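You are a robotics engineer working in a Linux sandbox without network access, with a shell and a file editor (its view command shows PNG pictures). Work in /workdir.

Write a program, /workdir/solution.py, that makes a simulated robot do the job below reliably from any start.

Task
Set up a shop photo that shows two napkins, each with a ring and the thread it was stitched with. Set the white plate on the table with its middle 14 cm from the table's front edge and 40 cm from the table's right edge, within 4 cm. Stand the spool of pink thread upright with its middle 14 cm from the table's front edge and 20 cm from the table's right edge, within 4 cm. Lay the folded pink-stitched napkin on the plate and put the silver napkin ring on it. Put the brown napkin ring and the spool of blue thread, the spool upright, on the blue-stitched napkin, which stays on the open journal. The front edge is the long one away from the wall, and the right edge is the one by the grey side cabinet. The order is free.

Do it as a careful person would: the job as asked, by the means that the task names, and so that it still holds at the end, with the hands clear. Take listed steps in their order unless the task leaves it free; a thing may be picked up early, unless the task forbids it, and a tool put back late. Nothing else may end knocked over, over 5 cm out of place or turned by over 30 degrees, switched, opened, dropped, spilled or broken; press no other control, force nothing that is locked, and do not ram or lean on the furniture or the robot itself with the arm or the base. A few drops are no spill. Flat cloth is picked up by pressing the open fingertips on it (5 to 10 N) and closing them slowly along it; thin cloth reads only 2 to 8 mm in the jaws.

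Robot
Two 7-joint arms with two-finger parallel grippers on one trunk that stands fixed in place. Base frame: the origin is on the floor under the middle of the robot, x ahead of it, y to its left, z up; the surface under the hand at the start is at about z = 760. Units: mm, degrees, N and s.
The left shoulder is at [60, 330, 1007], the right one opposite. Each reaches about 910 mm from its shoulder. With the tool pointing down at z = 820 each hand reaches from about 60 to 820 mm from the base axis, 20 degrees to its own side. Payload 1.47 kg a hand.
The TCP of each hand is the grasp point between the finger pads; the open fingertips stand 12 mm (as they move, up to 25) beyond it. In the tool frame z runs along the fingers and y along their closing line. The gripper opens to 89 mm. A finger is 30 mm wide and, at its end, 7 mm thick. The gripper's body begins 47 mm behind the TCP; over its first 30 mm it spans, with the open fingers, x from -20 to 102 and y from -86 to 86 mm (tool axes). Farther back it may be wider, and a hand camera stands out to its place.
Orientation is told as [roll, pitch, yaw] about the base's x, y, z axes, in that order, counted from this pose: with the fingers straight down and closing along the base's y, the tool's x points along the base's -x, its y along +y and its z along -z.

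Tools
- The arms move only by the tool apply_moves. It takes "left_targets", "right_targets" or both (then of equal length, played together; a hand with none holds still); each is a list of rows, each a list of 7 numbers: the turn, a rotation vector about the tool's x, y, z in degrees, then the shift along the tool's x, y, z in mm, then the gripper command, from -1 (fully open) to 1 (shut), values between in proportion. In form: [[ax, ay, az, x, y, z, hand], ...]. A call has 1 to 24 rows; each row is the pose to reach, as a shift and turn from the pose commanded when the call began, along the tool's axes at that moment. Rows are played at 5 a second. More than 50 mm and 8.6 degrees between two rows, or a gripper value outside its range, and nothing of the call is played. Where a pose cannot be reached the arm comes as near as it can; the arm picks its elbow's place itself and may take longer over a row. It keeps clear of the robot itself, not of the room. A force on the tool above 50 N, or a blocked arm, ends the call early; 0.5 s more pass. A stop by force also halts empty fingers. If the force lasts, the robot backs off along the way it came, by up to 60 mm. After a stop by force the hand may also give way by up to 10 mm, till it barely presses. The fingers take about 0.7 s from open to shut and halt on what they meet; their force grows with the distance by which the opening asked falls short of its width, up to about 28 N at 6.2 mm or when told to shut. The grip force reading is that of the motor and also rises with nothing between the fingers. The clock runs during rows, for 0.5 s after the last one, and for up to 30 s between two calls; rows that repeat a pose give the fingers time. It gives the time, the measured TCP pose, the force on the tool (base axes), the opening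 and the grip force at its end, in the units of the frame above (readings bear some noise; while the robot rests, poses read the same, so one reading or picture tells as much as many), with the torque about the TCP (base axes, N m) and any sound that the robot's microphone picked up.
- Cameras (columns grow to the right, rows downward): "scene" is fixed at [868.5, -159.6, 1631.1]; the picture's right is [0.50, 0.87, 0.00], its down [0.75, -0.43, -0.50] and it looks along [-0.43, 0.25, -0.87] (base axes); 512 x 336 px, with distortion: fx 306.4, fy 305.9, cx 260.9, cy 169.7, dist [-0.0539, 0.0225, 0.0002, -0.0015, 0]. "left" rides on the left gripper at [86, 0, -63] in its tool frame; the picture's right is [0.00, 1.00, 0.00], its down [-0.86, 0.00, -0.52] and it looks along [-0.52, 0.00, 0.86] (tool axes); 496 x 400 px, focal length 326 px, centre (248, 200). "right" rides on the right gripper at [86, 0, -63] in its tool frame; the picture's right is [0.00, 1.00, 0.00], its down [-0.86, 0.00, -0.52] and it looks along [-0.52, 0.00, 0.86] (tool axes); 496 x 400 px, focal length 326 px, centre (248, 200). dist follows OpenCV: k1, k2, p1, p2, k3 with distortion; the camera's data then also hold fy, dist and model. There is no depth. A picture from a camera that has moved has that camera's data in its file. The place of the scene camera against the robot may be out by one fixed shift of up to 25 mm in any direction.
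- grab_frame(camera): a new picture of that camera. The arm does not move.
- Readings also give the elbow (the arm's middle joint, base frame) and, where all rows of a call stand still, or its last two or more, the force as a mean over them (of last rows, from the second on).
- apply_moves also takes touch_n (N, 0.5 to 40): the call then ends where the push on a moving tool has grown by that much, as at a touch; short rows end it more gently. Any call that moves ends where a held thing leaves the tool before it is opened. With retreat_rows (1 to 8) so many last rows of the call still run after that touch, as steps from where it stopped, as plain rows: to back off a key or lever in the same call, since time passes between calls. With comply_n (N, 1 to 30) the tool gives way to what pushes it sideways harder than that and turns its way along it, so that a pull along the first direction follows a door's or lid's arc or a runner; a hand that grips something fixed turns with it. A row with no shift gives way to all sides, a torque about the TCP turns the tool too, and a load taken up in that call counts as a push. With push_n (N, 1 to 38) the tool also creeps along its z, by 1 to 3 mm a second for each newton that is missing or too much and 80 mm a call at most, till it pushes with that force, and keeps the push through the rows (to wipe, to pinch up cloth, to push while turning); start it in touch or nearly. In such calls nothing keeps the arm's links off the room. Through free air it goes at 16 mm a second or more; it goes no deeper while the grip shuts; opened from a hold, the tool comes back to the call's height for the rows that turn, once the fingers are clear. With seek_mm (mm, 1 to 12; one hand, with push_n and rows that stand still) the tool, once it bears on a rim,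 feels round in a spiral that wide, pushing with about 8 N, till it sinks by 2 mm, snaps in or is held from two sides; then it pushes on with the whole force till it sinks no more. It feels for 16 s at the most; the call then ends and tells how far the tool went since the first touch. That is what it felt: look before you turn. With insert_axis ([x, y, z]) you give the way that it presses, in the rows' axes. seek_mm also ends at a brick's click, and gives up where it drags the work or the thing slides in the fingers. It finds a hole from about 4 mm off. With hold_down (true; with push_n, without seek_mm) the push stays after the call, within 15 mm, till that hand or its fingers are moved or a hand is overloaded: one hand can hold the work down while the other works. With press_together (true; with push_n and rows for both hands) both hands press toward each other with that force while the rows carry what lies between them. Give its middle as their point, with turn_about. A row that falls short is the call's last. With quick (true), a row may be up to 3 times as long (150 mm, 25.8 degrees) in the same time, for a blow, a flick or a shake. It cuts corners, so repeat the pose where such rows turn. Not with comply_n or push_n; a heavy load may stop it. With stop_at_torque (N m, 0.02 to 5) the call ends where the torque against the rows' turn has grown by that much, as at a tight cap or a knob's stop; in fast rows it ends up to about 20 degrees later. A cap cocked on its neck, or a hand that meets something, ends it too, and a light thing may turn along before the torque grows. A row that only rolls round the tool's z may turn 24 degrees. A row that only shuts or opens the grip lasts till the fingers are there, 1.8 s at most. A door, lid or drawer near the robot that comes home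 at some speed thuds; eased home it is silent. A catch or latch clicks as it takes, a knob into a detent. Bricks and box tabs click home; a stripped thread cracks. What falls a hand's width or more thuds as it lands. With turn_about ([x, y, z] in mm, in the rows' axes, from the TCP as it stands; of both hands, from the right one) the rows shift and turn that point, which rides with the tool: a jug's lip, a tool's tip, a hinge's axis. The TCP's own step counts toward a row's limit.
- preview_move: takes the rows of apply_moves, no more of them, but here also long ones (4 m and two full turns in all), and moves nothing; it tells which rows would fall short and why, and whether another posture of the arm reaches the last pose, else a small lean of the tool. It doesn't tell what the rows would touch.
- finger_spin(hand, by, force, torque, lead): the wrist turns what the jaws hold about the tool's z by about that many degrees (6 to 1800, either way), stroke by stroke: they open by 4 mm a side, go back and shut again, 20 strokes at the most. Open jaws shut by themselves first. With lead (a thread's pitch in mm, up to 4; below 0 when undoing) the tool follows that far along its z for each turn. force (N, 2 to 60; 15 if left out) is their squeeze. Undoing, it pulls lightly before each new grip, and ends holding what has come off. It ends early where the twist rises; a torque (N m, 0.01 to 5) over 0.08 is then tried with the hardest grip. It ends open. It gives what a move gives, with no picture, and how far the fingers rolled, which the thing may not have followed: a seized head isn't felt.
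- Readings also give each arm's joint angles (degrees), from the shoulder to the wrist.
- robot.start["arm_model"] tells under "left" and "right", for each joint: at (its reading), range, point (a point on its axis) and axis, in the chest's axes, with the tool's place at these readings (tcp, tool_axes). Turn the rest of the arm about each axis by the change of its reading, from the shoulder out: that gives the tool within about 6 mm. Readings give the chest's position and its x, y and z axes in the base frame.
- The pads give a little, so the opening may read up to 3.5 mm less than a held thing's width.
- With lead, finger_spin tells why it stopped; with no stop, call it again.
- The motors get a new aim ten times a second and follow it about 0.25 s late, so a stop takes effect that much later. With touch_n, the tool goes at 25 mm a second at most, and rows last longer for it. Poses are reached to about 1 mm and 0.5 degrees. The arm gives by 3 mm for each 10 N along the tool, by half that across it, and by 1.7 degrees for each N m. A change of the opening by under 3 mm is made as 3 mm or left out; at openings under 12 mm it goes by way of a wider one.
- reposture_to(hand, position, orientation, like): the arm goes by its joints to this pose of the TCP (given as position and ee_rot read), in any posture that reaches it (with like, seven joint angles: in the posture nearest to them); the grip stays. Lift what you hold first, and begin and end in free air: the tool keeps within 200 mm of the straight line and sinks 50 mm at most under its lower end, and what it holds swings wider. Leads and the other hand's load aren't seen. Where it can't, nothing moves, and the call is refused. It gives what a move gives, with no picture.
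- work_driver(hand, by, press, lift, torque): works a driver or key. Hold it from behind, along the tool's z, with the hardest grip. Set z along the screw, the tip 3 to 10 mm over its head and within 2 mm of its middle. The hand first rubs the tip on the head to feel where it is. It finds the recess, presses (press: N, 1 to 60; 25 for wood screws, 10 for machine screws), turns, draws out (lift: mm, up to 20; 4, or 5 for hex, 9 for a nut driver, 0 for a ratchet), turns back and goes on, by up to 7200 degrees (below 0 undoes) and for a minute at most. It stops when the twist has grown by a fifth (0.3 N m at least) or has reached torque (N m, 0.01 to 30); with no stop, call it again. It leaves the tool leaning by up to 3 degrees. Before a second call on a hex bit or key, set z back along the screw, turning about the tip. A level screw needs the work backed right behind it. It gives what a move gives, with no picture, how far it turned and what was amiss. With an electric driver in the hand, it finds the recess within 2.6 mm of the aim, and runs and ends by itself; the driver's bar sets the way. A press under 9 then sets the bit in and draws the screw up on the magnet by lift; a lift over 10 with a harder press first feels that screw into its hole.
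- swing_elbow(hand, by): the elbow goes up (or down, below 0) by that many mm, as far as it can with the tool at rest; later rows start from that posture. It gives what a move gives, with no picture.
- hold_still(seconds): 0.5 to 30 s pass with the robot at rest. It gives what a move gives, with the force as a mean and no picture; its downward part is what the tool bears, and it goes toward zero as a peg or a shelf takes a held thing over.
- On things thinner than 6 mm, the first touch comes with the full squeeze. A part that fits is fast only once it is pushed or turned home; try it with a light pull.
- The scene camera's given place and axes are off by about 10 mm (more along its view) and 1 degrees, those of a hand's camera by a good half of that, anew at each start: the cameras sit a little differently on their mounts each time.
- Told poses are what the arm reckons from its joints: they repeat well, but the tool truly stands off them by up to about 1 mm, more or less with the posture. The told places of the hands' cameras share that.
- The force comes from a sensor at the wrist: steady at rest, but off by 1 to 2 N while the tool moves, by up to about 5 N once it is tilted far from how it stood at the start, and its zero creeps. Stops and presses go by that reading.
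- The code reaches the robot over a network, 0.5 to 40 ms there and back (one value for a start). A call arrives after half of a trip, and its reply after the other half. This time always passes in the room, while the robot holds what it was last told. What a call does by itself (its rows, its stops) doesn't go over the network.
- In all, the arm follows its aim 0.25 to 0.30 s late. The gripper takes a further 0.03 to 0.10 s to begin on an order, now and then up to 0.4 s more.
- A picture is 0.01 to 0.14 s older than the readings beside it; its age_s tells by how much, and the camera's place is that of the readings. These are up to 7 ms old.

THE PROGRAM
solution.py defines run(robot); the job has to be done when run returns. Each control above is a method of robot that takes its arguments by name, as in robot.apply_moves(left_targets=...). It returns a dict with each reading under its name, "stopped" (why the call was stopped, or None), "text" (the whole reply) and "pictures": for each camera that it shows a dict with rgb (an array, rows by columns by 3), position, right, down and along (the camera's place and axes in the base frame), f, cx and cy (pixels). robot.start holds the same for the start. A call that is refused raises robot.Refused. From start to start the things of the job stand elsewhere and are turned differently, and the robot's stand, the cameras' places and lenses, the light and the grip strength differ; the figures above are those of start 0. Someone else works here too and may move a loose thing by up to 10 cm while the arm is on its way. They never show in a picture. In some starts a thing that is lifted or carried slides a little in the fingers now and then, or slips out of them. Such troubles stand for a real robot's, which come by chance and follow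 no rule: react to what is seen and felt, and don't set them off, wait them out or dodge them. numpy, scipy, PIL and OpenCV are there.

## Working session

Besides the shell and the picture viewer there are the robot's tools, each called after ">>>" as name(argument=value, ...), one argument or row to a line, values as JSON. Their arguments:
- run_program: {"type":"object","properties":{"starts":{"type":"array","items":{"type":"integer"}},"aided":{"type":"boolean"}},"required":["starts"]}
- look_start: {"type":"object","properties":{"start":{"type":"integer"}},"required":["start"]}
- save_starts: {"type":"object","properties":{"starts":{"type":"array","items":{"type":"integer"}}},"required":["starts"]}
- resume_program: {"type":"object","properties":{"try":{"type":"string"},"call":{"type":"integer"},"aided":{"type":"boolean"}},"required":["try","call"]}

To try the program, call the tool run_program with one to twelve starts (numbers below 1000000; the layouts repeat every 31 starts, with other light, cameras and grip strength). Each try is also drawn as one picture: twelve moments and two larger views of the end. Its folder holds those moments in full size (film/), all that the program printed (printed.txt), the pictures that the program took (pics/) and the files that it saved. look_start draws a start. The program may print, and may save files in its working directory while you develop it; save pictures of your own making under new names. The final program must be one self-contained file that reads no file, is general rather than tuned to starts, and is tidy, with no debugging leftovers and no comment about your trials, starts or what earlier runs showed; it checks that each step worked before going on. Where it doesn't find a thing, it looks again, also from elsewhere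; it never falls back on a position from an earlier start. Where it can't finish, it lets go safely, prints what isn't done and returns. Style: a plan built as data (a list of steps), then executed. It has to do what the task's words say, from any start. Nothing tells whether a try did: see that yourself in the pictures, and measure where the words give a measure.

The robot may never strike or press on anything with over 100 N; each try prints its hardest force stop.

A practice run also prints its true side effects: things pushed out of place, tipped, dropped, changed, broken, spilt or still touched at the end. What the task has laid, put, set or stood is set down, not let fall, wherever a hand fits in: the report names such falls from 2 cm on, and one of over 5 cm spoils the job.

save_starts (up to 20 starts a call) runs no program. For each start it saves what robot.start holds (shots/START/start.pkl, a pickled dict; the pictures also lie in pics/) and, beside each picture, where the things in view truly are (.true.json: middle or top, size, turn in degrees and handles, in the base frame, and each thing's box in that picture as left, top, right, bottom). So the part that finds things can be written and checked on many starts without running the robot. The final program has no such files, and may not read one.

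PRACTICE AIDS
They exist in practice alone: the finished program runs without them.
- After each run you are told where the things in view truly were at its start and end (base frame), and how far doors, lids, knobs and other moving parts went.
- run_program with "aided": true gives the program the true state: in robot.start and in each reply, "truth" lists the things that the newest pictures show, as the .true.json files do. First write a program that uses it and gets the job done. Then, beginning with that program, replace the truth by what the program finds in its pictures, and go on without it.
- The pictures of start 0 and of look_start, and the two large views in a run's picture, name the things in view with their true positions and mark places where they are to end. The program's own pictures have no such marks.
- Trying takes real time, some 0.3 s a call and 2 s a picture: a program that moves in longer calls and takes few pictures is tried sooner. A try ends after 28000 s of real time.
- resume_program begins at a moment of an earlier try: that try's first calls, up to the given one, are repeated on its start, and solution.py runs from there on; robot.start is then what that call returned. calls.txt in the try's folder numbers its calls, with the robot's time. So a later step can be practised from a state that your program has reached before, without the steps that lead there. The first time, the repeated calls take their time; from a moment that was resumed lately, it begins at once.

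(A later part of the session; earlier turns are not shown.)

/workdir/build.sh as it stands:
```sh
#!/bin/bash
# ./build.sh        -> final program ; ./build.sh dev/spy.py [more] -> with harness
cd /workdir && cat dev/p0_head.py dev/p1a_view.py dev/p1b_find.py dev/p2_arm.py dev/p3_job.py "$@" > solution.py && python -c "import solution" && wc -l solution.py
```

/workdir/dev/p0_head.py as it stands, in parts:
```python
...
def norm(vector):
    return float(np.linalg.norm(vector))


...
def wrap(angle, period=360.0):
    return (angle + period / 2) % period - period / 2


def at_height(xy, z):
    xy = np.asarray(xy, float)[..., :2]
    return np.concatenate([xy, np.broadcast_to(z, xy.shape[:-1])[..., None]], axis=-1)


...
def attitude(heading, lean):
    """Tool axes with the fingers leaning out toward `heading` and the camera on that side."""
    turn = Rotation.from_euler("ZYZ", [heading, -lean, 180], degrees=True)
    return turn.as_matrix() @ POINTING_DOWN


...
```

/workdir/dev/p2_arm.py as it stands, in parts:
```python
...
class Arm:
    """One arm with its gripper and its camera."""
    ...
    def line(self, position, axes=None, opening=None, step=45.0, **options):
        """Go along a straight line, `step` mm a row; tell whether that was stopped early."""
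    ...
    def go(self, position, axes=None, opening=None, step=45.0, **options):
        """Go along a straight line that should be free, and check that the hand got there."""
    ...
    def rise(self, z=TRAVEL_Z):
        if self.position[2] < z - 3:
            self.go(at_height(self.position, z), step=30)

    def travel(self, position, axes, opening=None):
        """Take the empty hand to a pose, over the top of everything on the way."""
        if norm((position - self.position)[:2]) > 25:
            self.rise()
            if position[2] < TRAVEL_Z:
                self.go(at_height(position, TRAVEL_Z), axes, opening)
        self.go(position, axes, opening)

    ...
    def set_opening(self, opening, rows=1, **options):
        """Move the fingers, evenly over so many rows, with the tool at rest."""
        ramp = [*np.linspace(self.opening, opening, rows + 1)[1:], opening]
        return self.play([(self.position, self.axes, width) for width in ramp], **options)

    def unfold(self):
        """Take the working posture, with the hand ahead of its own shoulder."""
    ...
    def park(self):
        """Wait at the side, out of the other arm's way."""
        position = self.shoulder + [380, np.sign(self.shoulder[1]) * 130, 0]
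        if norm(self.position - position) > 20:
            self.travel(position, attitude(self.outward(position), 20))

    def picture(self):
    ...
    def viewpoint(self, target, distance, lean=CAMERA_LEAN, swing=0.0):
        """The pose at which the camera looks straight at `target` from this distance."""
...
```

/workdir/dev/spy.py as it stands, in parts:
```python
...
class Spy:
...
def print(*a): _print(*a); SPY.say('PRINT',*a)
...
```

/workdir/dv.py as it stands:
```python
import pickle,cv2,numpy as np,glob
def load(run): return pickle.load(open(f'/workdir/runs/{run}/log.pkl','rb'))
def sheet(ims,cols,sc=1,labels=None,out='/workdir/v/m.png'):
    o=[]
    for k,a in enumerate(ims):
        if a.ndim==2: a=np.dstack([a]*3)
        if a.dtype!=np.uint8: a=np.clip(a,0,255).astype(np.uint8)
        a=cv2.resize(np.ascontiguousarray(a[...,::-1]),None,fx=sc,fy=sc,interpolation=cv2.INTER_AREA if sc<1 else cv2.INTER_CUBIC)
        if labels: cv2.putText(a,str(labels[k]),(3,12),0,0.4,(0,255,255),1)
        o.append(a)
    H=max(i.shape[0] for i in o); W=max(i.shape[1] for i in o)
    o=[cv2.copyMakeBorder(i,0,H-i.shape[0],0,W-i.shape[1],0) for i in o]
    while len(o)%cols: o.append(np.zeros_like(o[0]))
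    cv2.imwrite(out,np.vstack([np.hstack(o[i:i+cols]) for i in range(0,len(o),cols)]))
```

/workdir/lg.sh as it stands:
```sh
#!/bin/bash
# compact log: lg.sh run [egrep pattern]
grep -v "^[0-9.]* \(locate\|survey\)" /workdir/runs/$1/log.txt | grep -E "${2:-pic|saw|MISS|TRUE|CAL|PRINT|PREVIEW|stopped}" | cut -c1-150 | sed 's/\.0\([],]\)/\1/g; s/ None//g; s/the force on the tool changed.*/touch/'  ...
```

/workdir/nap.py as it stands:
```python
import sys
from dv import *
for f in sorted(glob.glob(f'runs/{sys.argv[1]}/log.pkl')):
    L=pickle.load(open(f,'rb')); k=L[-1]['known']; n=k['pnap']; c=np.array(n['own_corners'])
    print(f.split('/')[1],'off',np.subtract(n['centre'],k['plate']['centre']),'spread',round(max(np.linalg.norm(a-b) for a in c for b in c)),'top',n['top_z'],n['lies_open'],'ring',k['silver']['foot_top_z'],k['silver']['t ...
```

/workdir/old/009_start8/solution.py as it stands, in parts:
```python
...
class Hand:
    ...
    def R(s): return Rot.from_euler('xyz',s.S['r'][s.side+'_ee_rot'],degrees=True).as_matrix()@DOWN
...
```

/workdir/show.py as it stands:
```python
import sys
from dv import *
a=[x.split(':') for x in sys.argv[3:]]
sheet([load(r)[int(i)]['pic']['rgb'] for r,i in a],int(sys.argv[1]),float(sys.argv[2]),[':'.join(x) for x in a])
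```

View /workdir/v/m.png

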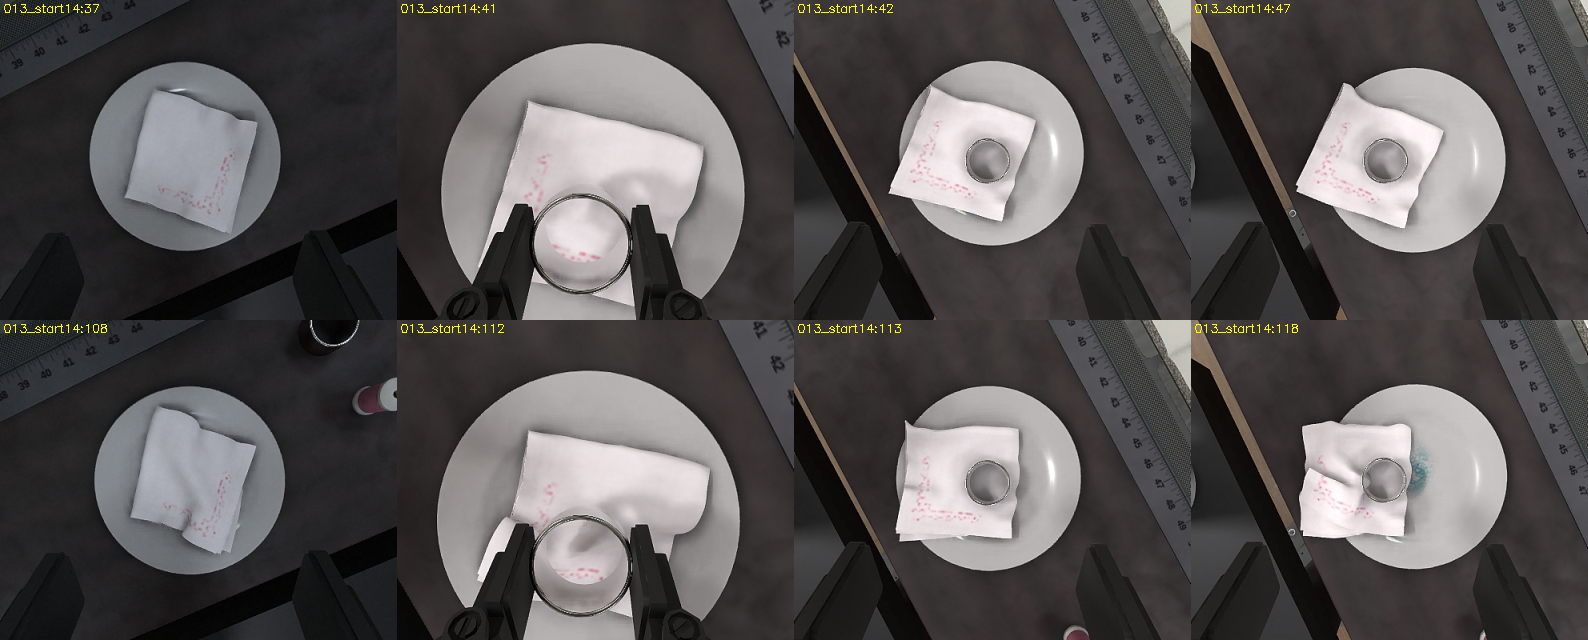

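```bash
cd /workdir && for r in 011_start4 011_start7 011_start9 013_start14 013_start15 013_start16 013_start17 013_start18 013_start19; do echo $r $(grep -E "^[0-9.]+ lay " runs/$r/log.txt | head -11 | sed -E 's/.*\[([0-9.-]+), ([0-9.-]+), ([0-9.]+)\] F \[[^,]+, [^,]+, ([0-9.-]+)\] w ([0-9.]+) ([0-9.]+).*/z\3,F\4,w\5,g\6/' | tail -9); done; python nap.py '013*'; ./lg.sh 013_start15 | grep -E "pnap|plate" | cut -c1-150 | head -20
```

```text
011_start4 z836.0,F0.1,w88.4,g0.1 z817.5,F0.2,w88.4,g0.1 z774.8,F1.1,w88.7,g0.5 z774.3,F7.0,w89.1,g1.4 z787.0,F7.2,w4.8,g5.3 z858.0,F0.0,w4.4,g4.2 z861.8,F0.1,w4.4,g4.4 z793.9,F1.5,w4.4,g3.8 z792.9,F5.3,w4.4,g4.1
011_start7 z835.5,F-0.2,w88.8,g0.2 z817.4,F0.0,w88.8,g0.0 z775.1,F1.2,w88.8,g0.3 z774.6,F6.9,w89.3,g0.8 z787.3,F6.8,w5.3,g4.6 z856.7,F-0.2,w4.5,g3.9 z859.7,F-0.3,w4.5,g4.0 z861.7,F-0.2,w4.5,g4.1 z794.4,F1.7,w4.8,g3.2
011_start9 z894.4,F0.0,w88.5,g0.0 z835.1,F0.0,w88.5,g0.1 z818.4,F-0.1,w88.5,g0.0 z774.6,F1.4,w88.8,g0.8 z774.1,F7.7,w89.1,g2.0 z787.1,F6.9,w6.3,g3.7 z857.5,F-0.2,w3.6,g26.8 z862.5,F-0.2,w3.6,g26.7 z797.8,F1.0,w3.6,g27.1
013_start14 z835.5,F0.1,w88.8,g0.0 z817.6,F0.3,w88.8,g0.1 z775.2,F1.2,w88.8,g0.6 z774.7,F6.9,w89.2,g0.3 z787.5,F7.3,w6.5,g3.7 z857.7,F-0.2,w3.6,g28.1 z861.8,F0.0,w3.6,g28.1 z795.7,F1.6,w3.6,g28.0 z794.1,F4.5,w3.6,g28.4
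013_start15 z835.5,F0.3,w89.0,g0.0 z817.7,F0.0,w89.0,g0.0 z774.9,F1.2,w89.0,g0.0 z774.5,F6.8,w89.3,g0.2 z787.2,F8.1,w4.5,g26.5 z856.2,F-0.1,w4.5,g26.5 z860.2,F-0.1,w4.5,g27.3 z863.7,F0.0,w4.5,g27.2 z793.7,F2.4,w4.5,g26.8
013_start16 z835.4,F0.2,w88.8,g0.0 z817.8,F0.1,w88.8,g0.1 z775.0,F1.2,w88.8,g0.0 z774.4,F7.3,w89.2,g0.7 z787.3,F6.3,w4.3,g27.5 z856.3,F-0.3,w4.3,g28.3 z860.1,F-0.2,w4.3,g27.3 z861.9,F-0.2,w4.3,g27.9 z793.5,F2.0,w4.3,g28.3
013_start17 z775.0,F1.4,w88.8,g0.3 z774.6,F7.4,w89.2,g0.0 z787.3,F6.5,w6.3,g3.4 z856.2,F-0.5,w3.6,g23.0 z860.4,F-0.5,w3.6,g22.6 z861.9,F-0.4,w3.6,g22.7 z796.1,F1.5,w3.6,g22.7 z794.7,F3.7,w3.6,g22.9 z780.3,F4.6,w88.8,g0.4
013_start18 z835.3,F0.0,w88.7,g0.2 z818.3,F0.3,w88.7,g0.1 z775.1,F1.0,w88.7,g0.4 z774.6,F6.3,w89.1,g0.2 z787.2,F6.1,w6.5,g3.1 z856.6,F0.1,w3.6,g28.5 z859.9,F-0.2,w3.6,g28.1 z862.1,F-0.3,w3.6,g28.1 z796.3,F1.6,w3.6,g28.1
013_start19 z894.9,F0.2,w88.5,g0.0 z834.6,F0.2,w88.5,g0.2 z818.1,F0.0,w88.5,g0.2 z775.0,F1.8,w88.9,g0.7 z774.4,F7.5,w89.3,g1.9 z787.3,F7.0,w4.6,g7.1 z857.9,F0.2,w4.6,g6.4 z861.7,F0.4,w4.6,g6.9 z794.4,F2.3,w4.6,g6.5
013_start14 off [-77.  23.   5.] spread 68 top 803.0 0.25 ring [770.0, 802.0] 4
013_start15 off [ 8. -1.  3.] spread 164 top 788.0 0.27 ring [769.0, 798.0] 1
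013_start16 off [-2.  4.  3.] spread 10 top 784.0 0.25 ring [760.0, 788.0] 0
013_start17 off [-4. -2.  1.] spread 11 top 780.0 0.26 ring [768.0, 797.0] 1
013_start18 off [-5. -2.  1.] spread 8 top 782.0 0.25 ring [768.0, 796.0] 1
013_start19 off [-3. -4.  1.] spread 16 top 781.0 0.25 ring [768.0, 796.0] 0
pic 19 left locate:plate | saw plate [442.4 90.8 760. ] 0 err 0.5 
pic 20 right confirm:plate slide | saw plate [442.1 92.7 760. ] 0 err 1.7 
pic 21 right confirm:plate slide | saw plate [441.9 92.6 760. ] 0 err 1.6 
pic 22 right locate:plate | TRUE plate [442, 91, 768] -> [453, 202, 768] 0 | saw plate [453. 203.5 760. ] 0 err 1.5 
pic 23 right locate:plate | saw plate [453.3 202.7 760. ] 0 err 0.7 
pic 24 right locate:plate | saw plate [452.4 202.9 760. ] 0 err 1.1 
pic 25 right locate:plate | saw plate [451.8 203.8 760. ] 0 err 2.1 
pic 26 right locate:pnap | saw pnap [444.6 461.3 763. ] 90 err 1.3 
pic 27 left confirm:pnap lay | saw pnap [447.6 461.6 763. ] 180 err 3.0 
pic 28 left confirm:pnap lay | saw pnap [447.7 462. 763. ] 180 err 3.3 
pic 29 left follow lay | TRUE pnap [445, 460, 762] -> [452, 202, 841] 869.0 0.1
pic 30 left locate:plate | TRUE pnap [452, 202, 841] -> [463, 201, 773] 791.0 0.24 | saw plate [453.3 202.4 760. ] 0 err 0.5 
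pic 31 left locate:pnap | saw pnap [463.1 199.9 763. ] -175 err 1.1 
pic 32 left locate:pnap | saw pnap [462.4 200.2 763. ] -175 err 1.0 
pic 37 left locate:pnap | TRUE silver [462, 200, 819] -> [462, 200, 783] 1 | TRUE pnap [463, 201, 773] -> [461, 201, 771] 788.0 0.27 | saw pnap [456.9
pic 45 right locate:bnap | saw pnap [459.1 208. 763. ] -175 err 7.2 | saw silver [456.1 196.6 760. ] 0 err 6.8 | MISS bnap
pic 46 right locate:bnap | saw pnap [449.5 203.8 763. ] -90 err 11.9 | MISS bnap
pic 47 right locate:bnap | saw pnap [454.3 197. 763. ] 180 err 7.8 | MISS bnap
pic 49 right locate:bnap | saw pnap [457.9 206.5 763. ] -175 err 6.3 | MISS bnap
pic 62 left locate:plate | saw plate [453.2 201.8 760. ] 0 err 0.3 
```

```bash
cd /workdir && ./lg.sh 013_start16 | grep -E "TRUE|PRINT|WRONG|confirm:silver|stopped" | cut -c1-220 | head -40
```

```text
pic 16 left follow stand:brown | TRUE brown [466, -170, 774] -> [823, 70, 817] 0 | TRUE bnap [816, 43, 785] -> [926, 165, 785] 790.0 0.27
pic 17 left locate:bnap | TRUE brown [823, 70, 817] -> [823, 70, 797] 0 | saw bnap [924.9 164.6 783. ] -5 err 1.2 
pic 22 left follow stand:brown | TRUE brown [823, 70, 797] -> [926, 193, 815] 0
pic 23 left locate:bnap | TRUE brown [926, 193, 815] -> [927, 192, 799] 2 | saw silver [925.9 191.6 760. ] 0 err 679.5 WRONG | saw bnap [923.2 164.4 783. ] -5 err 2.9 
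pic 28 right locate:plate | TRUE plate [371, 249, 768] -> [400, 152, 768] 0 | TRUE pnap [395, 410, 763] -> [394, 407, 762] 770.0 0.27 | saw plate [400.9 152.7 760. ] 0 err 1.2 
185.9 lay left [398.6, 406, 775] F [0, -0.9, 1.2] w 88.8 0.0 stopped in row 13 (left hand): touch
pic 34 left follow lay | TRUE pnap [394, 407, 762] -> [398, 153, 839] 868.0 0.11
207.1 lay left [402.3, 152.6, 793.5] F [0.4, -0.9, 2] w 4.3 28.3 stopped in row 16 (left hand): touch
pic 35 left locate:plate | TRUE pnap [398, 153, 839] -> [398, 156, 771] 784.0 0.25 | saw plate [399.8 150.9 760. ] 0 err 1.1 
pic 38 left locate:silver | saw silver [925.9 192.7 760. ] 0 err 680.0 WRONG
pic 39 left confirm:silver stand:silver | MISS silver
PRINT Setback with the silver ring: the silver ring is not seen where it was
pic 45 left locate:silver | saw silver [926.6 193.5 760. ] 0 err 680.9 WRONG
pic 47 left confirm:silver stand:silver | MISS silver
PRINT Setback with the silver ring: the silver ring is not seen where it was
pic 50 left locate:silver | saw silver [925.6 192.3 760. ] 0 err 679.6 WRONG
pic 52 left confirm:silver stand:silver | MISS silver
PRINT Setback with the silver ring: the silver ring is not seen where it was
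pic 54 left locate:silver | saw silver [926.1 192.2 760. ] 0 err 679.9 WRONG
pic 55 left confirm:silver stand:silver | MISS silver
PRINT Setback with the silver ring: the silver ring is not seen where it was
pic 58 left locate:silver | saw silver [925.7 192.1 760. ] 0 err 679.6 WRONG
pic 59 left locate:silver | saw silver [925.6 192.9 760. ] 0 err 679.8 WRONG
pic 60 left confirm:silver stand:silver | MISS silver
PRINT Setback with the silver ring: the silver ring is not seen where it was
pic 63 left locate:silver | saw silver [925.9 192.9 760. ] 0 err 680.1 WRONG
pic 64 left locate:silver | saw silver [926.5 192.8 760. ] 0 err 680.5 WRONG
pic 65 left confirm:silver stand:silver | MISS silver
PRINT Setback with the silver ring: the silver ring is not seen where it was
pic 68 left locate:silver | saw silver [925.9 191.9 760. ] 0 err 679.6 WRONG
pic 69 left locate:silver | saw silver [925.5 192.5 760. ] 0 err 679.6 WRONG
354.4 stand:pink right [397.3, -54.2, 844.3] F [1, -0.8, -0.2] w 8.8 2.7 stopped in row 21 (right hand): the held thing left the tool; the commanded
PRINT Setback with the pink spool: the right hand was stopped in row 21 (right hand): the held thing left the tool
pic 73 right locate:pink | TRUE pink [652, -204, 783] -> [450, -20, 774] 90 | MISS pink
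PRINT Setback with the pink spool: the pink spool was not found
448.0 stand:blue right [477.1, -33.8, 812] F [0.9, -0.9, -0.2] w 27.2 27.0 stopped in row 14 (right hand): touch
pic 96 left locate:bnap | TRUE pink [450, -20, 774] -> [447, -15, 774] 90 | TRUE blue [780, -191, 783] -> [482, -29, 781] 0 | saw silver [926.1 192.2 760. ] 0 err 680.0 WRONG | saw bnap [923.3 164.4 783. ] -5 err 2.7 
PRINT Setback with the blue spool: the blue spool is not seen where it was
pic 102 left locate:bnap | saw silver [926.4 191.9 760. ] 0 err 680.1 WRONG | saw bnap [924.7 164.3 783. ] -5 err 1.5 
pic 106 left follow stand:blue | TRUE pink [447, -15, 774] -> [428, -5, 774] 90 | TRUE blue [482, -29, 781] -> [922, 128, 825] 1
```

```bash
cd /workdir && awk '/^CAL/,/^pic 17 /' runs/013_start16/log.txt | cut -c1-170; head -c 1500 runs/013_start16/calls.txt | tail -c 300; ls runs/013_start16/film; python - <<'E'
from dv import *
L=load('013_start16')
for i in range(11,18):
    e=L[i]; print(i,e['cam'],e['tag'],{k:v for k,v in e['read'].items() if 'elbow' in k or 'joint' in k or 'rot' in k})
E
```

```text
CAL 6 965 [-0.   2.9 -1.6  0.9 -0.2 -0.4]
CAL 6 903 [-0.3 -0.7  8.4 -0.1  0.6 -0.6]
57.9 locate:bnap right [776.3, 25.6, 964.3] F [0.7, 0.3, -0.1] w 88.8 0.1  
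pic 12 right locate:bnap
   saw bnap [815.6  43.6 783. ] -15  err 0.7 
61.5 locate:brown right [428.9, -186.2, 910.4] F [0.5, 0.2, -0.4] w 88.8 0.1  
pic 13 right locate:brown
   saw brown [ 468.1 -170.2  760. ] 0  err 2.1 
64.2 stand:brown right [440.3, -460.6, 1008.6] F [0.6, 0.3, -0.4] w 88.8 0.1  
68.0 stand:brown left [446.7, -143.9, 893.9] F [0.1, -0.6, -0.3] w 65.9 0.1  
69.1 stand:brown left [445.9, -143.5, 845.9] F [0.2, -0.6, -0.2] w 65.9 0.0  
pic 14 left confirm:brown stand:brown
   saw brown [ 465.9 -170.6  760. ] 0  err 0.6 
pic 15 left confirm:brown stand:brown
   saw brown [ 465.8 -170.8  760. ] 0  err 0.8 
70.7 stand:brown left [444.6, -144.6, 847.3] F [-0.1, -0.3, -0.4] w 65.9 0.0  
73.9 stand:brown left [461.5, -165.3, 794.4] F [0.3, -0.6, -0.2] w 65.9 0.0  
75.8 stand:brown left [461.6, -165.5, 794.5] F [0.3, -0.7, 0.0] w 46.1 13.1  
76.8 stand:brown left [461.6, -165.4, 794.5] F [-0.1, -0.3, 0.0] w 46.1 26.6  
78.5 stand:brown left [446.8, -148.1, 838.5] F [-0.1, -0.6, -0.7] w 46.1 26.7  
83.9 stand:brown left [721.5, 16.7, 838.4] F [-0.3, -1.1, 2.2] w 45.6 26.4  
86.3 stand:brown left [816.8, 72.2, 837.5] F [0.1, -0.6, -0.6] w 45.6 26.1  
pic 16 left follow stand:brown
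   TRUE brown [466.0, -170.0, 774.0] -> [823.0, 70.0, 817.0] 0 None None
   TRUE bnap [816.0, 43.0, 785.0] -> [926.0, 165.0, 785.0] None 790.0 0.27
87.9 stand:brown left [817.0, 72.5, 827.7] F [0.1, -0.3, -0.8] w 45.6 26.3  
88.8 stand:brown left [816.5, 72.2, 826.2] F [0.2, -0.6, -0.8] w 45.6 26.0  
89.8 stand:brown left [816.6, 72.1, 825.1] F [0.1, -0.3, -0.7] w 45.6 25.9  
90.7 stand:brown left [816.6, 72.1, 825.3] F [0.1, -0.4, -0.4] w 45.6 26.4  
91.7 stand:brown left [817.5, 72.4, 821.9] F [0.0, -0.6, -0.3] w 45.6 26.6  
92.7 stand:brown left [816.7, 72.1, 822.1] F [0.0, -0.6, -0.8] w 45.6 26.6  
93.6 stand:brown left [816.7, 72.3, 820.5] F [-0.3, -0.2, -0.3] w 45.6 26.1  
94.6 stand:brown left [816.6, 71.9, 819.3] F [-0.3, -0.8, -0.5] w 45.6 26.5  
95.5 stand:brown left [816.7, 72.1, 818.2] F [0.0, -0.7, -0.4] w 45.6 25.6  
96.5 stand:brown left [816.8, 72.1, 817.6] F [-0.8, -0.6, 1.4] w 45.6 26.0  
98.0 stand:brown left [817.2, 72.5, 816.5] F [0.1, -0.5, -0.4] w 59.6 0.0  
99.8 stand:brown left [793.9, 80.0, 862.5] F [0.0, -0.4, -0.3] w 59.6 0.1  
101.0 locate:bnap left [793.7, 79.7, 894.8] F [0.0, -0.4, -0.5] w 59.6 0.0  
102.2 locate:bnap left [777.3, 57.6, 965.1] F [0.1, -0.3, -0.4] w 88.8 0.2  
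pic 17 left locate:bnap
s
56 69.1 s grab_frame
57 69.5 s grab_frame
58 70.7 s apply_moves
59 73.9 s apply_moves
60 75.8 s apply_moves
61 76.8 s apply_moves
62 78.5 s apply_moves
63 83.9 s apply_moves
64 86.3 s apply_moves
65 86.3 s grab_frame
66 87.9 s apply_moves
67 88.8 s apply_moves
68 89.8 s apply_moves
69 90.7 s apply00_0s.png
01_35s.png
02_68s.png
03_107s.png
04_139s.png
05_207s.png
06_260s.png
07_360s.png
08_448s.png
09_619s.png
10_725s.png
11_850s.png
11 right survey {'right_ee_rot': [0.1, 22.1, -163.8], 'right_joint angles': [-75.2, 52.5, 140.6, 130.4, -49.4, 83.0, 60.1], 'right_elbow': [145.0, -522.1, 1218.0], "right joints allow a turn about the tool's z of": [140.0, -250.0]}
12 right locate:bnap {'right_ee_rot': [-0.3, 30.8, -153.9], 'right_joint angles': [-1.1, 66.6, 68.8, 52.0, -70.3, 60.2, 23.2], 'right_elbow': [337.0, -286.0, 1106.0], "right joints allow a turn about the tool's z of": [150.0, -200.0]}
13 right locate:brown {'right_ee_rot': [-0.1, 31.2, -158.8], 'right_joint angles': [-99.0, 52.3, 115.7, 157.5, -80.2, 42.0, 54.5], 'right_elbow': [72.0, -553.1, 1203.9], "right joints allow a turn about the tool's z of": [170.0, -230.0]}
14 left confirm:brown stand:brown {'left_ee_rot': [-0.1, 27.9, 129.2], 'left_joint angles': [-14.8, 61.9, 78.0, 113.0, -90.6, 49.8, 52.3], 'left_elbow': [327.9, 348.0, 1135.1], "left joints allow a turn about the tool's z of": [220.0, -120.0]}
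15 left confirm:brown stand:brown {'left_ee_rot': [-0.1, 27.9, 129.2], 'left_joint angles': [-14.8, 61.9, 78.0, 113.0, -90.6, 49.8, 52.3], 'left_elbow': [327.9, 348.0, 1135.1], "left joints allow a turn about the tool's z of": [220.0, -120.0]}
16 left follow stand:brown {'left_ee_rot': [-0.3, 27.9, 161.3], 'left_joint angles': [-9.4, 77.9, 69.0, 54.2, -80.4, 55.3, 27.0], 'left_elbow': [354.9, 329.1, 1050.0], "left joints allow a turn about the tool's z of": [200.0, -150.0]}
17 left locate:bnap {'left_ee_rot': [-0.1, 31.0, 159.2], 'left_joint angles': [-17.4, 65.6, 77.1, 67.6, -77.8, 60.8, 30.3], 'left_elbow': [334.1, 361.9, 1117.1], "left joints allow a turn about the tool's z of": [200.0, -150.0]}
```

View /workdir/runs/013_start16/film.png

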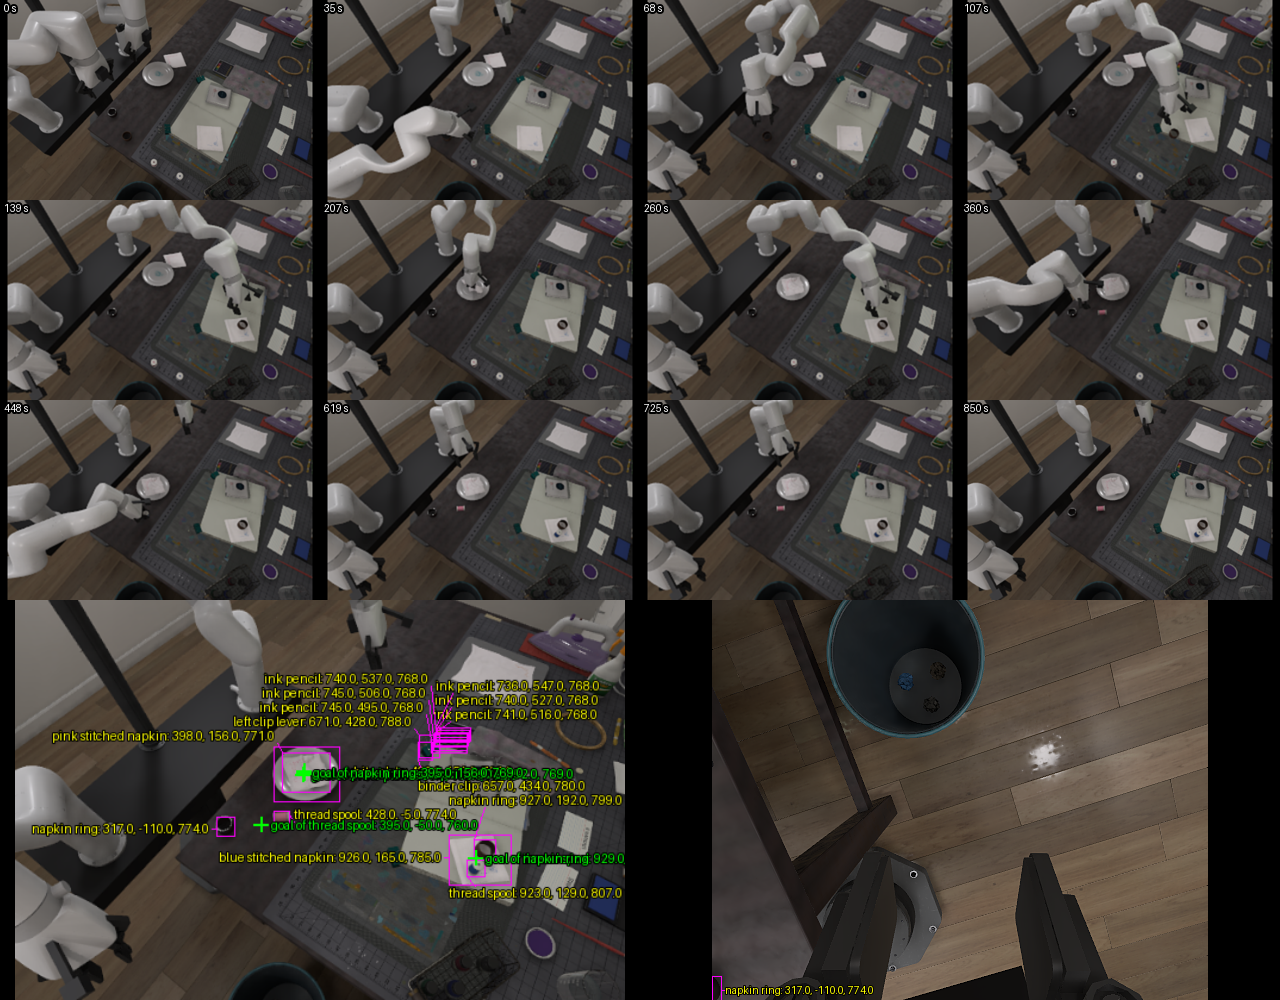

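```bash
cd /workdir && python - <<'E'
from dv import *
L=load('013_start16')
seen={}
for e in L[:16]:
    for t in e['truth']:
        seen.setdefault((t['name'],tuple(t['centre']) if 'centre' in t else tuple(t.get('top',()))),t)
for k,t in seen.items():
    if 'pencil' not in k[0]: print({a:b for a,b in t.items() if a not in('box','own_corners')})
E
python show.py 3 1 013_start16:2 013_start16:4 013_start16:5 013_start16:7 013_start16:9 013_start16:10
```

```text
{'name': 'white plate', 'centre': [371.0, 249.0, 768.0], 'size': [193.0, 193.0, 17.0], 'yaw': -18.0, 'tilt': 0, 'foot_top_z': [760.0, 777.0]}
{'name': 'table front strip', 'top': [395.0, 530.0, 760.0], 'size': [1440.0, 250.0], 'yaw': -90.0}
{'name': 'thread spool', 'centre': [652.0, -204.0, 783.0], 'size': [28.0, 28.0, 43.0], 'yaw': -21.0, 'tilt': 0, 'foot_top_z': [762.0, 805.0]}
{'name': 'thread spool', 'centre': [780.0, -191.0, 783.0], 'size': [28.0, 28.0, 43.0], 'yaw': -137.0, 'tilt': 0, 'foot_top_z': [762.0, 805.0]}
{'name': 'blue stitched napkin', 'centre': [816.0, 43.0, 785.0], 'corners': [[900.0, 18.0, 783.0], [838.0, 127.0, 786.0], [731.0, 68.0, 783.0], [790.0, -39.0, 783.0]], 'top_z': 789.0, 'lies_open': 0.27}
{'name': 'napkin ring', 'centre': [466.0, -170.0, 774.0], 'size': [46.0, 46.0, 28.0], 'yaw': -47.0, 'tilt': 0, 'foot_top_z': [760.0, 788.0]}
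{'name': 'pink stitched napkin', 'centre': [395.0, 410.0, 763.0], 'corners': [[483.0, 410.0, 761.0], [395.0, 496.0, 761.0], [308.0, 409.0, 761.0], [398.0, 336.0, 785.0]], 'top_z': 790.0, 'lies_open': 0.27}
{'name': 'napkin ring', 'centre': [317.0, -110.0, 774.0], 'size': [46.0, 46.0, 28.0], 'yaw': 3.0, 'tilt': 0, 'foot_top_z': [760.0, 788.0]}
{'name': 'left clip lever', 'centre': [612.0, 348.0, 788.0], 'moves': 'turns', 'axis': [-0.54, -0.84, 0.0], 'pivot': [601.0, 355.0, 792.0], 'now': -1.4, 'shut_open': [-29.0, 20.0]}
{'name': 'binder clip', 'centre': [599.0, 356.0, 780.0], 'size': [49.0, 65.0, 25.0], 'yaw': -123.0, 'tilt': 0, 'foot_top_z': [767.0, 792.0]}
{'name': 'right clip lever', 'centre': [614.0, -30.0, 788.0], 'moves': 'turns', 'axis': [0.62, -0.79, 0.0], 'pivot': [603.0, -38.0, 792.0], 'now': -1.3, 'shut_open': [-29.0, 20.0]}
{'name': 'binder clip', 'centre': [602.0, -39.0, 780.0], 'size': [49.0, 65.0, 25.0], 'yaw': -52.0, 'tilt': 1, 'foot_top_z': [767.0, 792.0]}
{'name': 'art journal', 'centre': [769.0, 66.0, 775.0], 'size': [218.0, 291.0, 15.0], 'yaw': -90.0, 'tilt': 0, 'foot_top_z': [768.0, 783.0]}
{'name': 'stained plastic board', 'centre': [777.0, 29.0, 767.0], 'size': [289.0, 325.0, 1.0], 'yaw': -90.0, 'tilt': 0, 'foot_top_z': [767.0, 768.0]}
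{'name': 'glass work board', 'centre': [816.0, 151.0, 764.0], 'size': [613.0, 469.0, 5.0], 'yaw': -90.0, 'tilt': 0, 'foot_top_z': [762.0, 767.0]}
{'name': 'napkin box lid', 'centre': [750.0, 293.0, 808.0], 'handles': [[690.0, 279.0, 805.0]], 'moves': 'turns', 'axis': [-0.24, 0.97, 0.0], 'pivot': [817.0, 310.0, 809.0], 'now': -0.0, 'shut_open': [0.0, 150.0]}
{'name': 'clear napkin box', 'centre': [754.0, 294.0, 795.0], 'size': [127.0, 130.0, 25.0], 'yaw': -76.0, 'tilt': 0, 'foot_top_z': [783.0, 808.0]}
{'name': 'journal cover', 'centre': [770.0, 275.0, 776.0], 'handles': [[750.0, 375.0, 776.0]], 'moves': 'turns', 'axis': [1.0, 0.0, 0.0], 'pivot': [750.0, 175.0, 783.0], 'now': -0.0, 'shut_open': [180.0, 0.0]}
{'name': 'ink bottle', 'centre': [938.0, -173.0, 799.0], 'size': [34.0, 34.0, 56.0], 'yaw': -90.0, 'tilt': 1, 'foot_top_z': [770.0, 827.0]}
{'name': 'basket handle', 'centre': [937.0, -216.0, 835.0], 'handles': [[936.0, -219.0, 835.0]], 'moves': 'turns', 'axis': [-0.89, 0.45, 0.01], 'pivot': [990.0, -112.0, 835.0], 'now': -0.0, 'shut_open': [0.0, 180.0]}
{'name': 'ink bottle', 'centre': [981.0, -90.0, 799.0], 'size': [34.0, 34.0, 56.0], 'yaw': -10.0, 'tilt': 1, 'foot_top_z': [770.0, 827.0]}
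```

View /workdir/v/m.png

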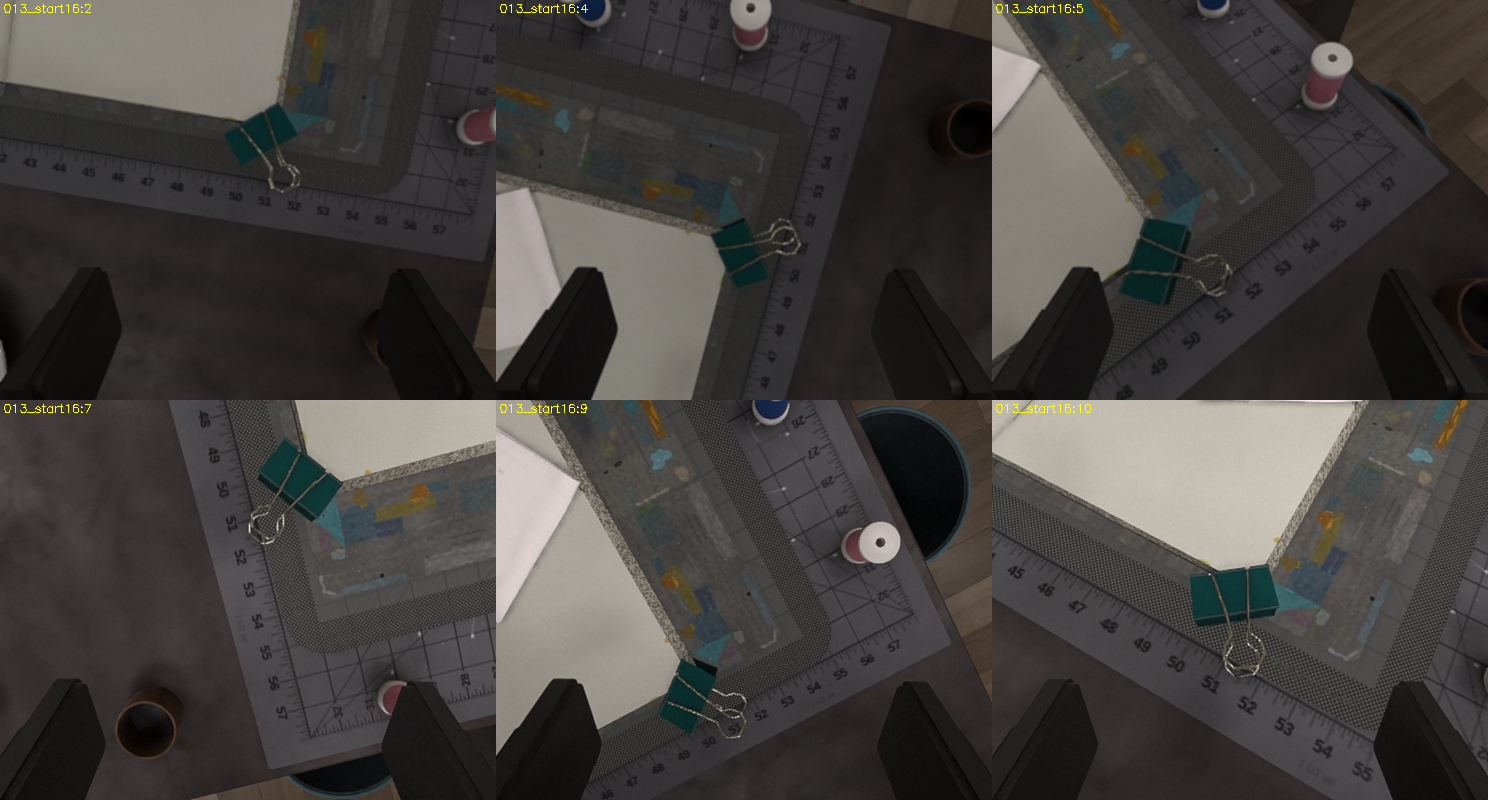

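```bash
cd /workdir && cat dev/x2.py; grep -E "pic|TRUE|PRINT" runs/012_start0/log.txt | cut -c1-170 | head -30; python - <<'E'
from dv import *
L=load('012_start0'); M=load('012_start5'); N=load('013_start15')
print(len(L),len(M))
ims=[e['pic']['rgb'] for e in L[:6]]+[e['pic']['rgb'] for e in M[:4]]+[N[29]['pic']['rgb'],N[31]['pic']['rgb']]
sheet(ims,4,0.7,[str(i) for i in range(len(ims))])
E
```

```text
import os
def run(robot):
    global SPY
    S=SPY=Spy(robot); L=Arm(S,'left'); R=Arm(S,'right'); R.unfold(); L.unfold(); R.park()
    C=lambda i:np.array(S.known[i]['centre'])
    def report(tag):
        L.travel(*L.viewpoint(at_height(L.position,770),280,20),89); L.picture(); n=S.known['pnap']; c=np.array(n['own_corners'])
        print(tag,'off',C('pnap')-goal,'spread',round(max(norm(a-b) for a in c for b in c)),'top',n['top_z'],n['lies_open'],'w',W)
    home=C('pnap')
    for k,goal in enumerate((C('plate'),home,C('plate'))):
        c=C('pnap'); corners=np.array(S.known['pnap']['corners']); way=at_height(goal-c,0); way/=norm(way)
        d=max((at_height(q-c,0)/norm((q-c)[:2]) for q in corners),key=lambda d:d@way)
        off,op=OFF,OPEN
        A=attitude(wrap(bearing(d)-L.outward(c)+30,180)+L.outward(c)-30,0); p=c+off*d
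        L.travel(at_height(p,820),A,op); L.line(at_height(p,760),A,step=4,touch_n=2); L.set_opening(op,3,push_n=7); L.set_opening(0,int(op/5),push_n=7)
        L.go(at_height(p,825),A,step=8); W=L.width; L.picture()
        L.go(at_height((p+goal+off*d)/2,825),A,step=10); L.picture()
        L.go(at_height(goal+off*d,825),A,step=10); L.picture()
        L.line(at_height(L.position,775),A,step=4,touch_n=3); L.set_opening(0,3,push_n=5); L.set_opening(op,int(op/5),push_n=5); L.rise()
        report(k)
    pickle.dump(S.log,open('log.pkl','wb'))
OFF,OPEN=42,60
pic 0 left -
   TRUE pnap [345.0, 460.0, 762.0] -> [345.0, 451.0, 786.0] None 825.0 0.15
pic 1 left -
   TRUE pnap [345.0, 451.0, 786.0] -> [343.0, 274.0, 788.0] None 827.0 0.15
pic 2 left -
   TRUE pnap [343.0, 274.0, 788.0] -> [340.0, 98.0, 789.0] None 827.0 0.13
pic 3 left -
   TRUE pnap [340.0, 98.0, 789.0] -> [337.0, 101.0, 772.0] None 785.0 0.22
PRINT 0 off [-2. -3.  4.] spread 6 top 785.0 0.22 w 4.8
pic 4 left -
   TRUE pnap [337.0, 101.0, 772.0] -> [336.0, 106.0, 789.0] None 823.0 0.12
pic 5 left -
   TRUE pnap [336.0, 106.0, 789.0] -> [341.0, 287.0, 790.0] None 827.0 0.11
pic 6 left -
   TRUE pnap [341.0, 287.0, 790.0] -> [345.0, 467.0, 789.0] None 826.0 0.11
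pic 7 left -
   TRUE pnap [345.0, 467.0, 789.0] -> [335.0, 464.0, 768.0] None 786.0 0.2
PRINT 1 off [-10.   4.   6.] spread 7 top 786.0 0.2 w 4.8
pic 8 left -
   TRUE pnap [335.0, 464.0, 768.0] -> [336.0, 460.0, 796.0] None 826.0 0.1
pic 9 left -
   TRUE pnap [336.0, 460.0, 796.0] -> [338.0, 279.0, 798.0] None 829.0 0.1
pic 10 left -
   TRUE pnap [338.0, 279.0, 798.0] -> [341.0, 100.0, 799.0] None 829.0 0.09
pic 11 left -
   TRUE pnap [341.0, 100.0, 799.0] -> [331.0, 101.0, 777.0] None 796.0 0.17
PRINT 2 off [-8. -3.  9.] spread 33 top 796.0 0.17 w 4.0
12 12
```

View /workdir/v/m.png

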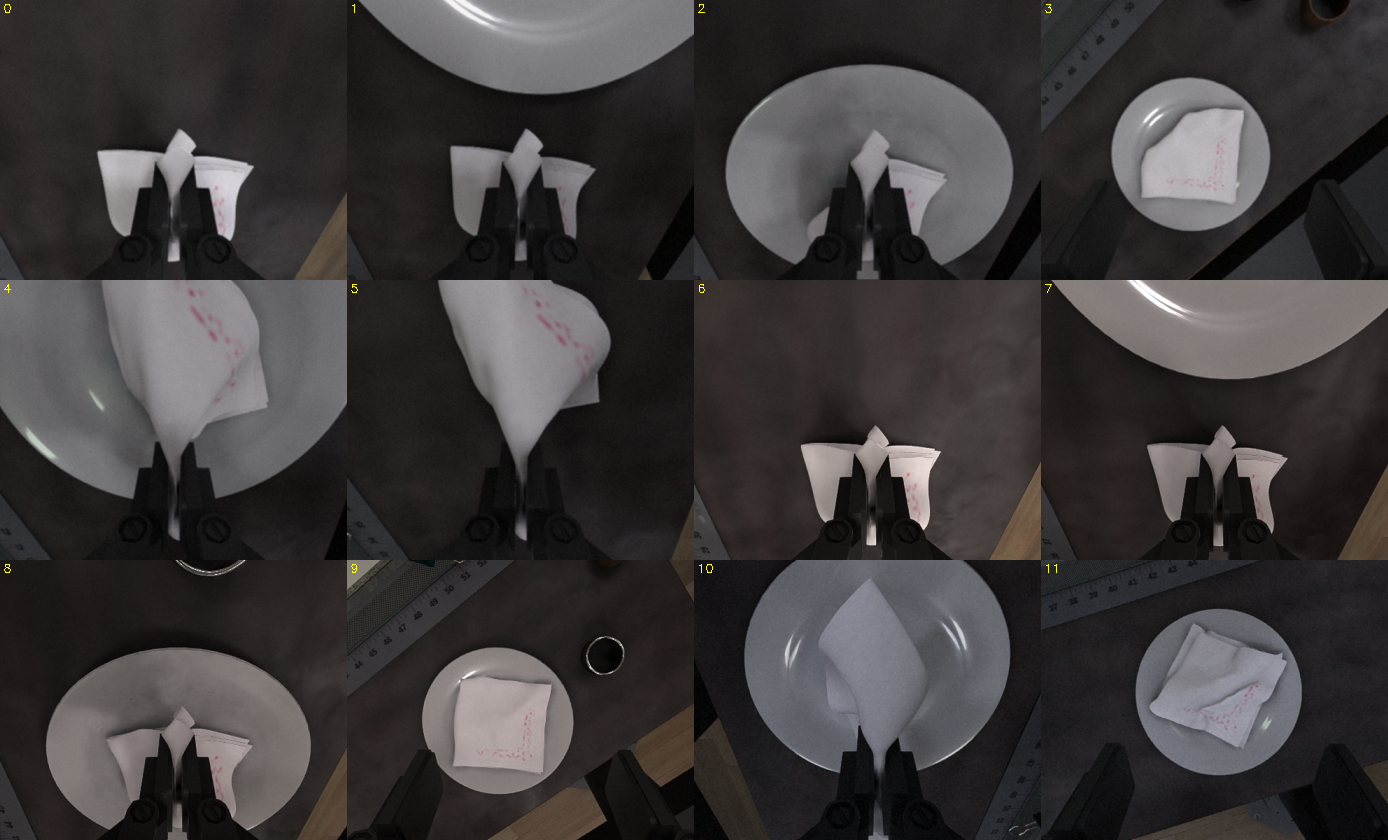

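```bash
cd /workdir && cat > dev/x3.py <<'E'
def run(robot):
    global SPY
    S=SPY=Spy(robot); L=Arm(S,'left'); R=Arm(S,'right'); R.unfold(); L.unfold(); R.park()
    C=lambda i:np.array(S.known[i]['centre'])
    def report(tag):
        L.travel(*L.viewpoint(at_height(L.position,770),280,20),89); L.picture(); n=S.known['pnap']; c=np.array(n['own_corners'])
        print(tag,'off',C('pnap')-goal,'spread',round(max(norm(a-b) for a in c for b in c)),'top',n['top_z'],n['lies_open'],'w',W,'low',low)
    home=C('pnap'); H=-45 if C('plate')[0]<360 else 45
    print('heading',H)
    for k,goal in enumerate((C('plate'),home)*2+(C('plate'),)):
        c=C('pnap'); corners=np.array(S.known['pnap']['corners'])
        ang=np.angle(np.sum(np.exp(4j*np.arctan2(*(corners-c)[:,1::-1].T))),deg=True)/4+45
        A=attitude(H+wrap(ang-H,90),0); p=c; op=OPEN
        L.travel(at_height(p,820),A,op); L.line(at_height(p,760),A,step=4,touch_n=2); L.set_opening(op,3,push_n=7); L.set_opening(0,int(op/5),push_n=7)
        L.go(at_height(p,850),A,step=8); W=L.width
        L.go(at_height(goal,850),A,step=14); L.picture(); low=np.array(S.known['pnap']['corners']+S.known['pnap']['own_corners'])[:,2].min()
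        L.line(at_height(L.position,775),A,step=4,touch_n=3); L.set_opening(0,3,push_n=5); L.set_opening(op,int(op/5),push_n=5); L.rise()
        report(k)
    pickle.dump(S.log,open('log.pkl','wb'))
OPEN=89
E
./build.sh dev/spy.py dev/x3.py
```

```text
1115 solution.py
```

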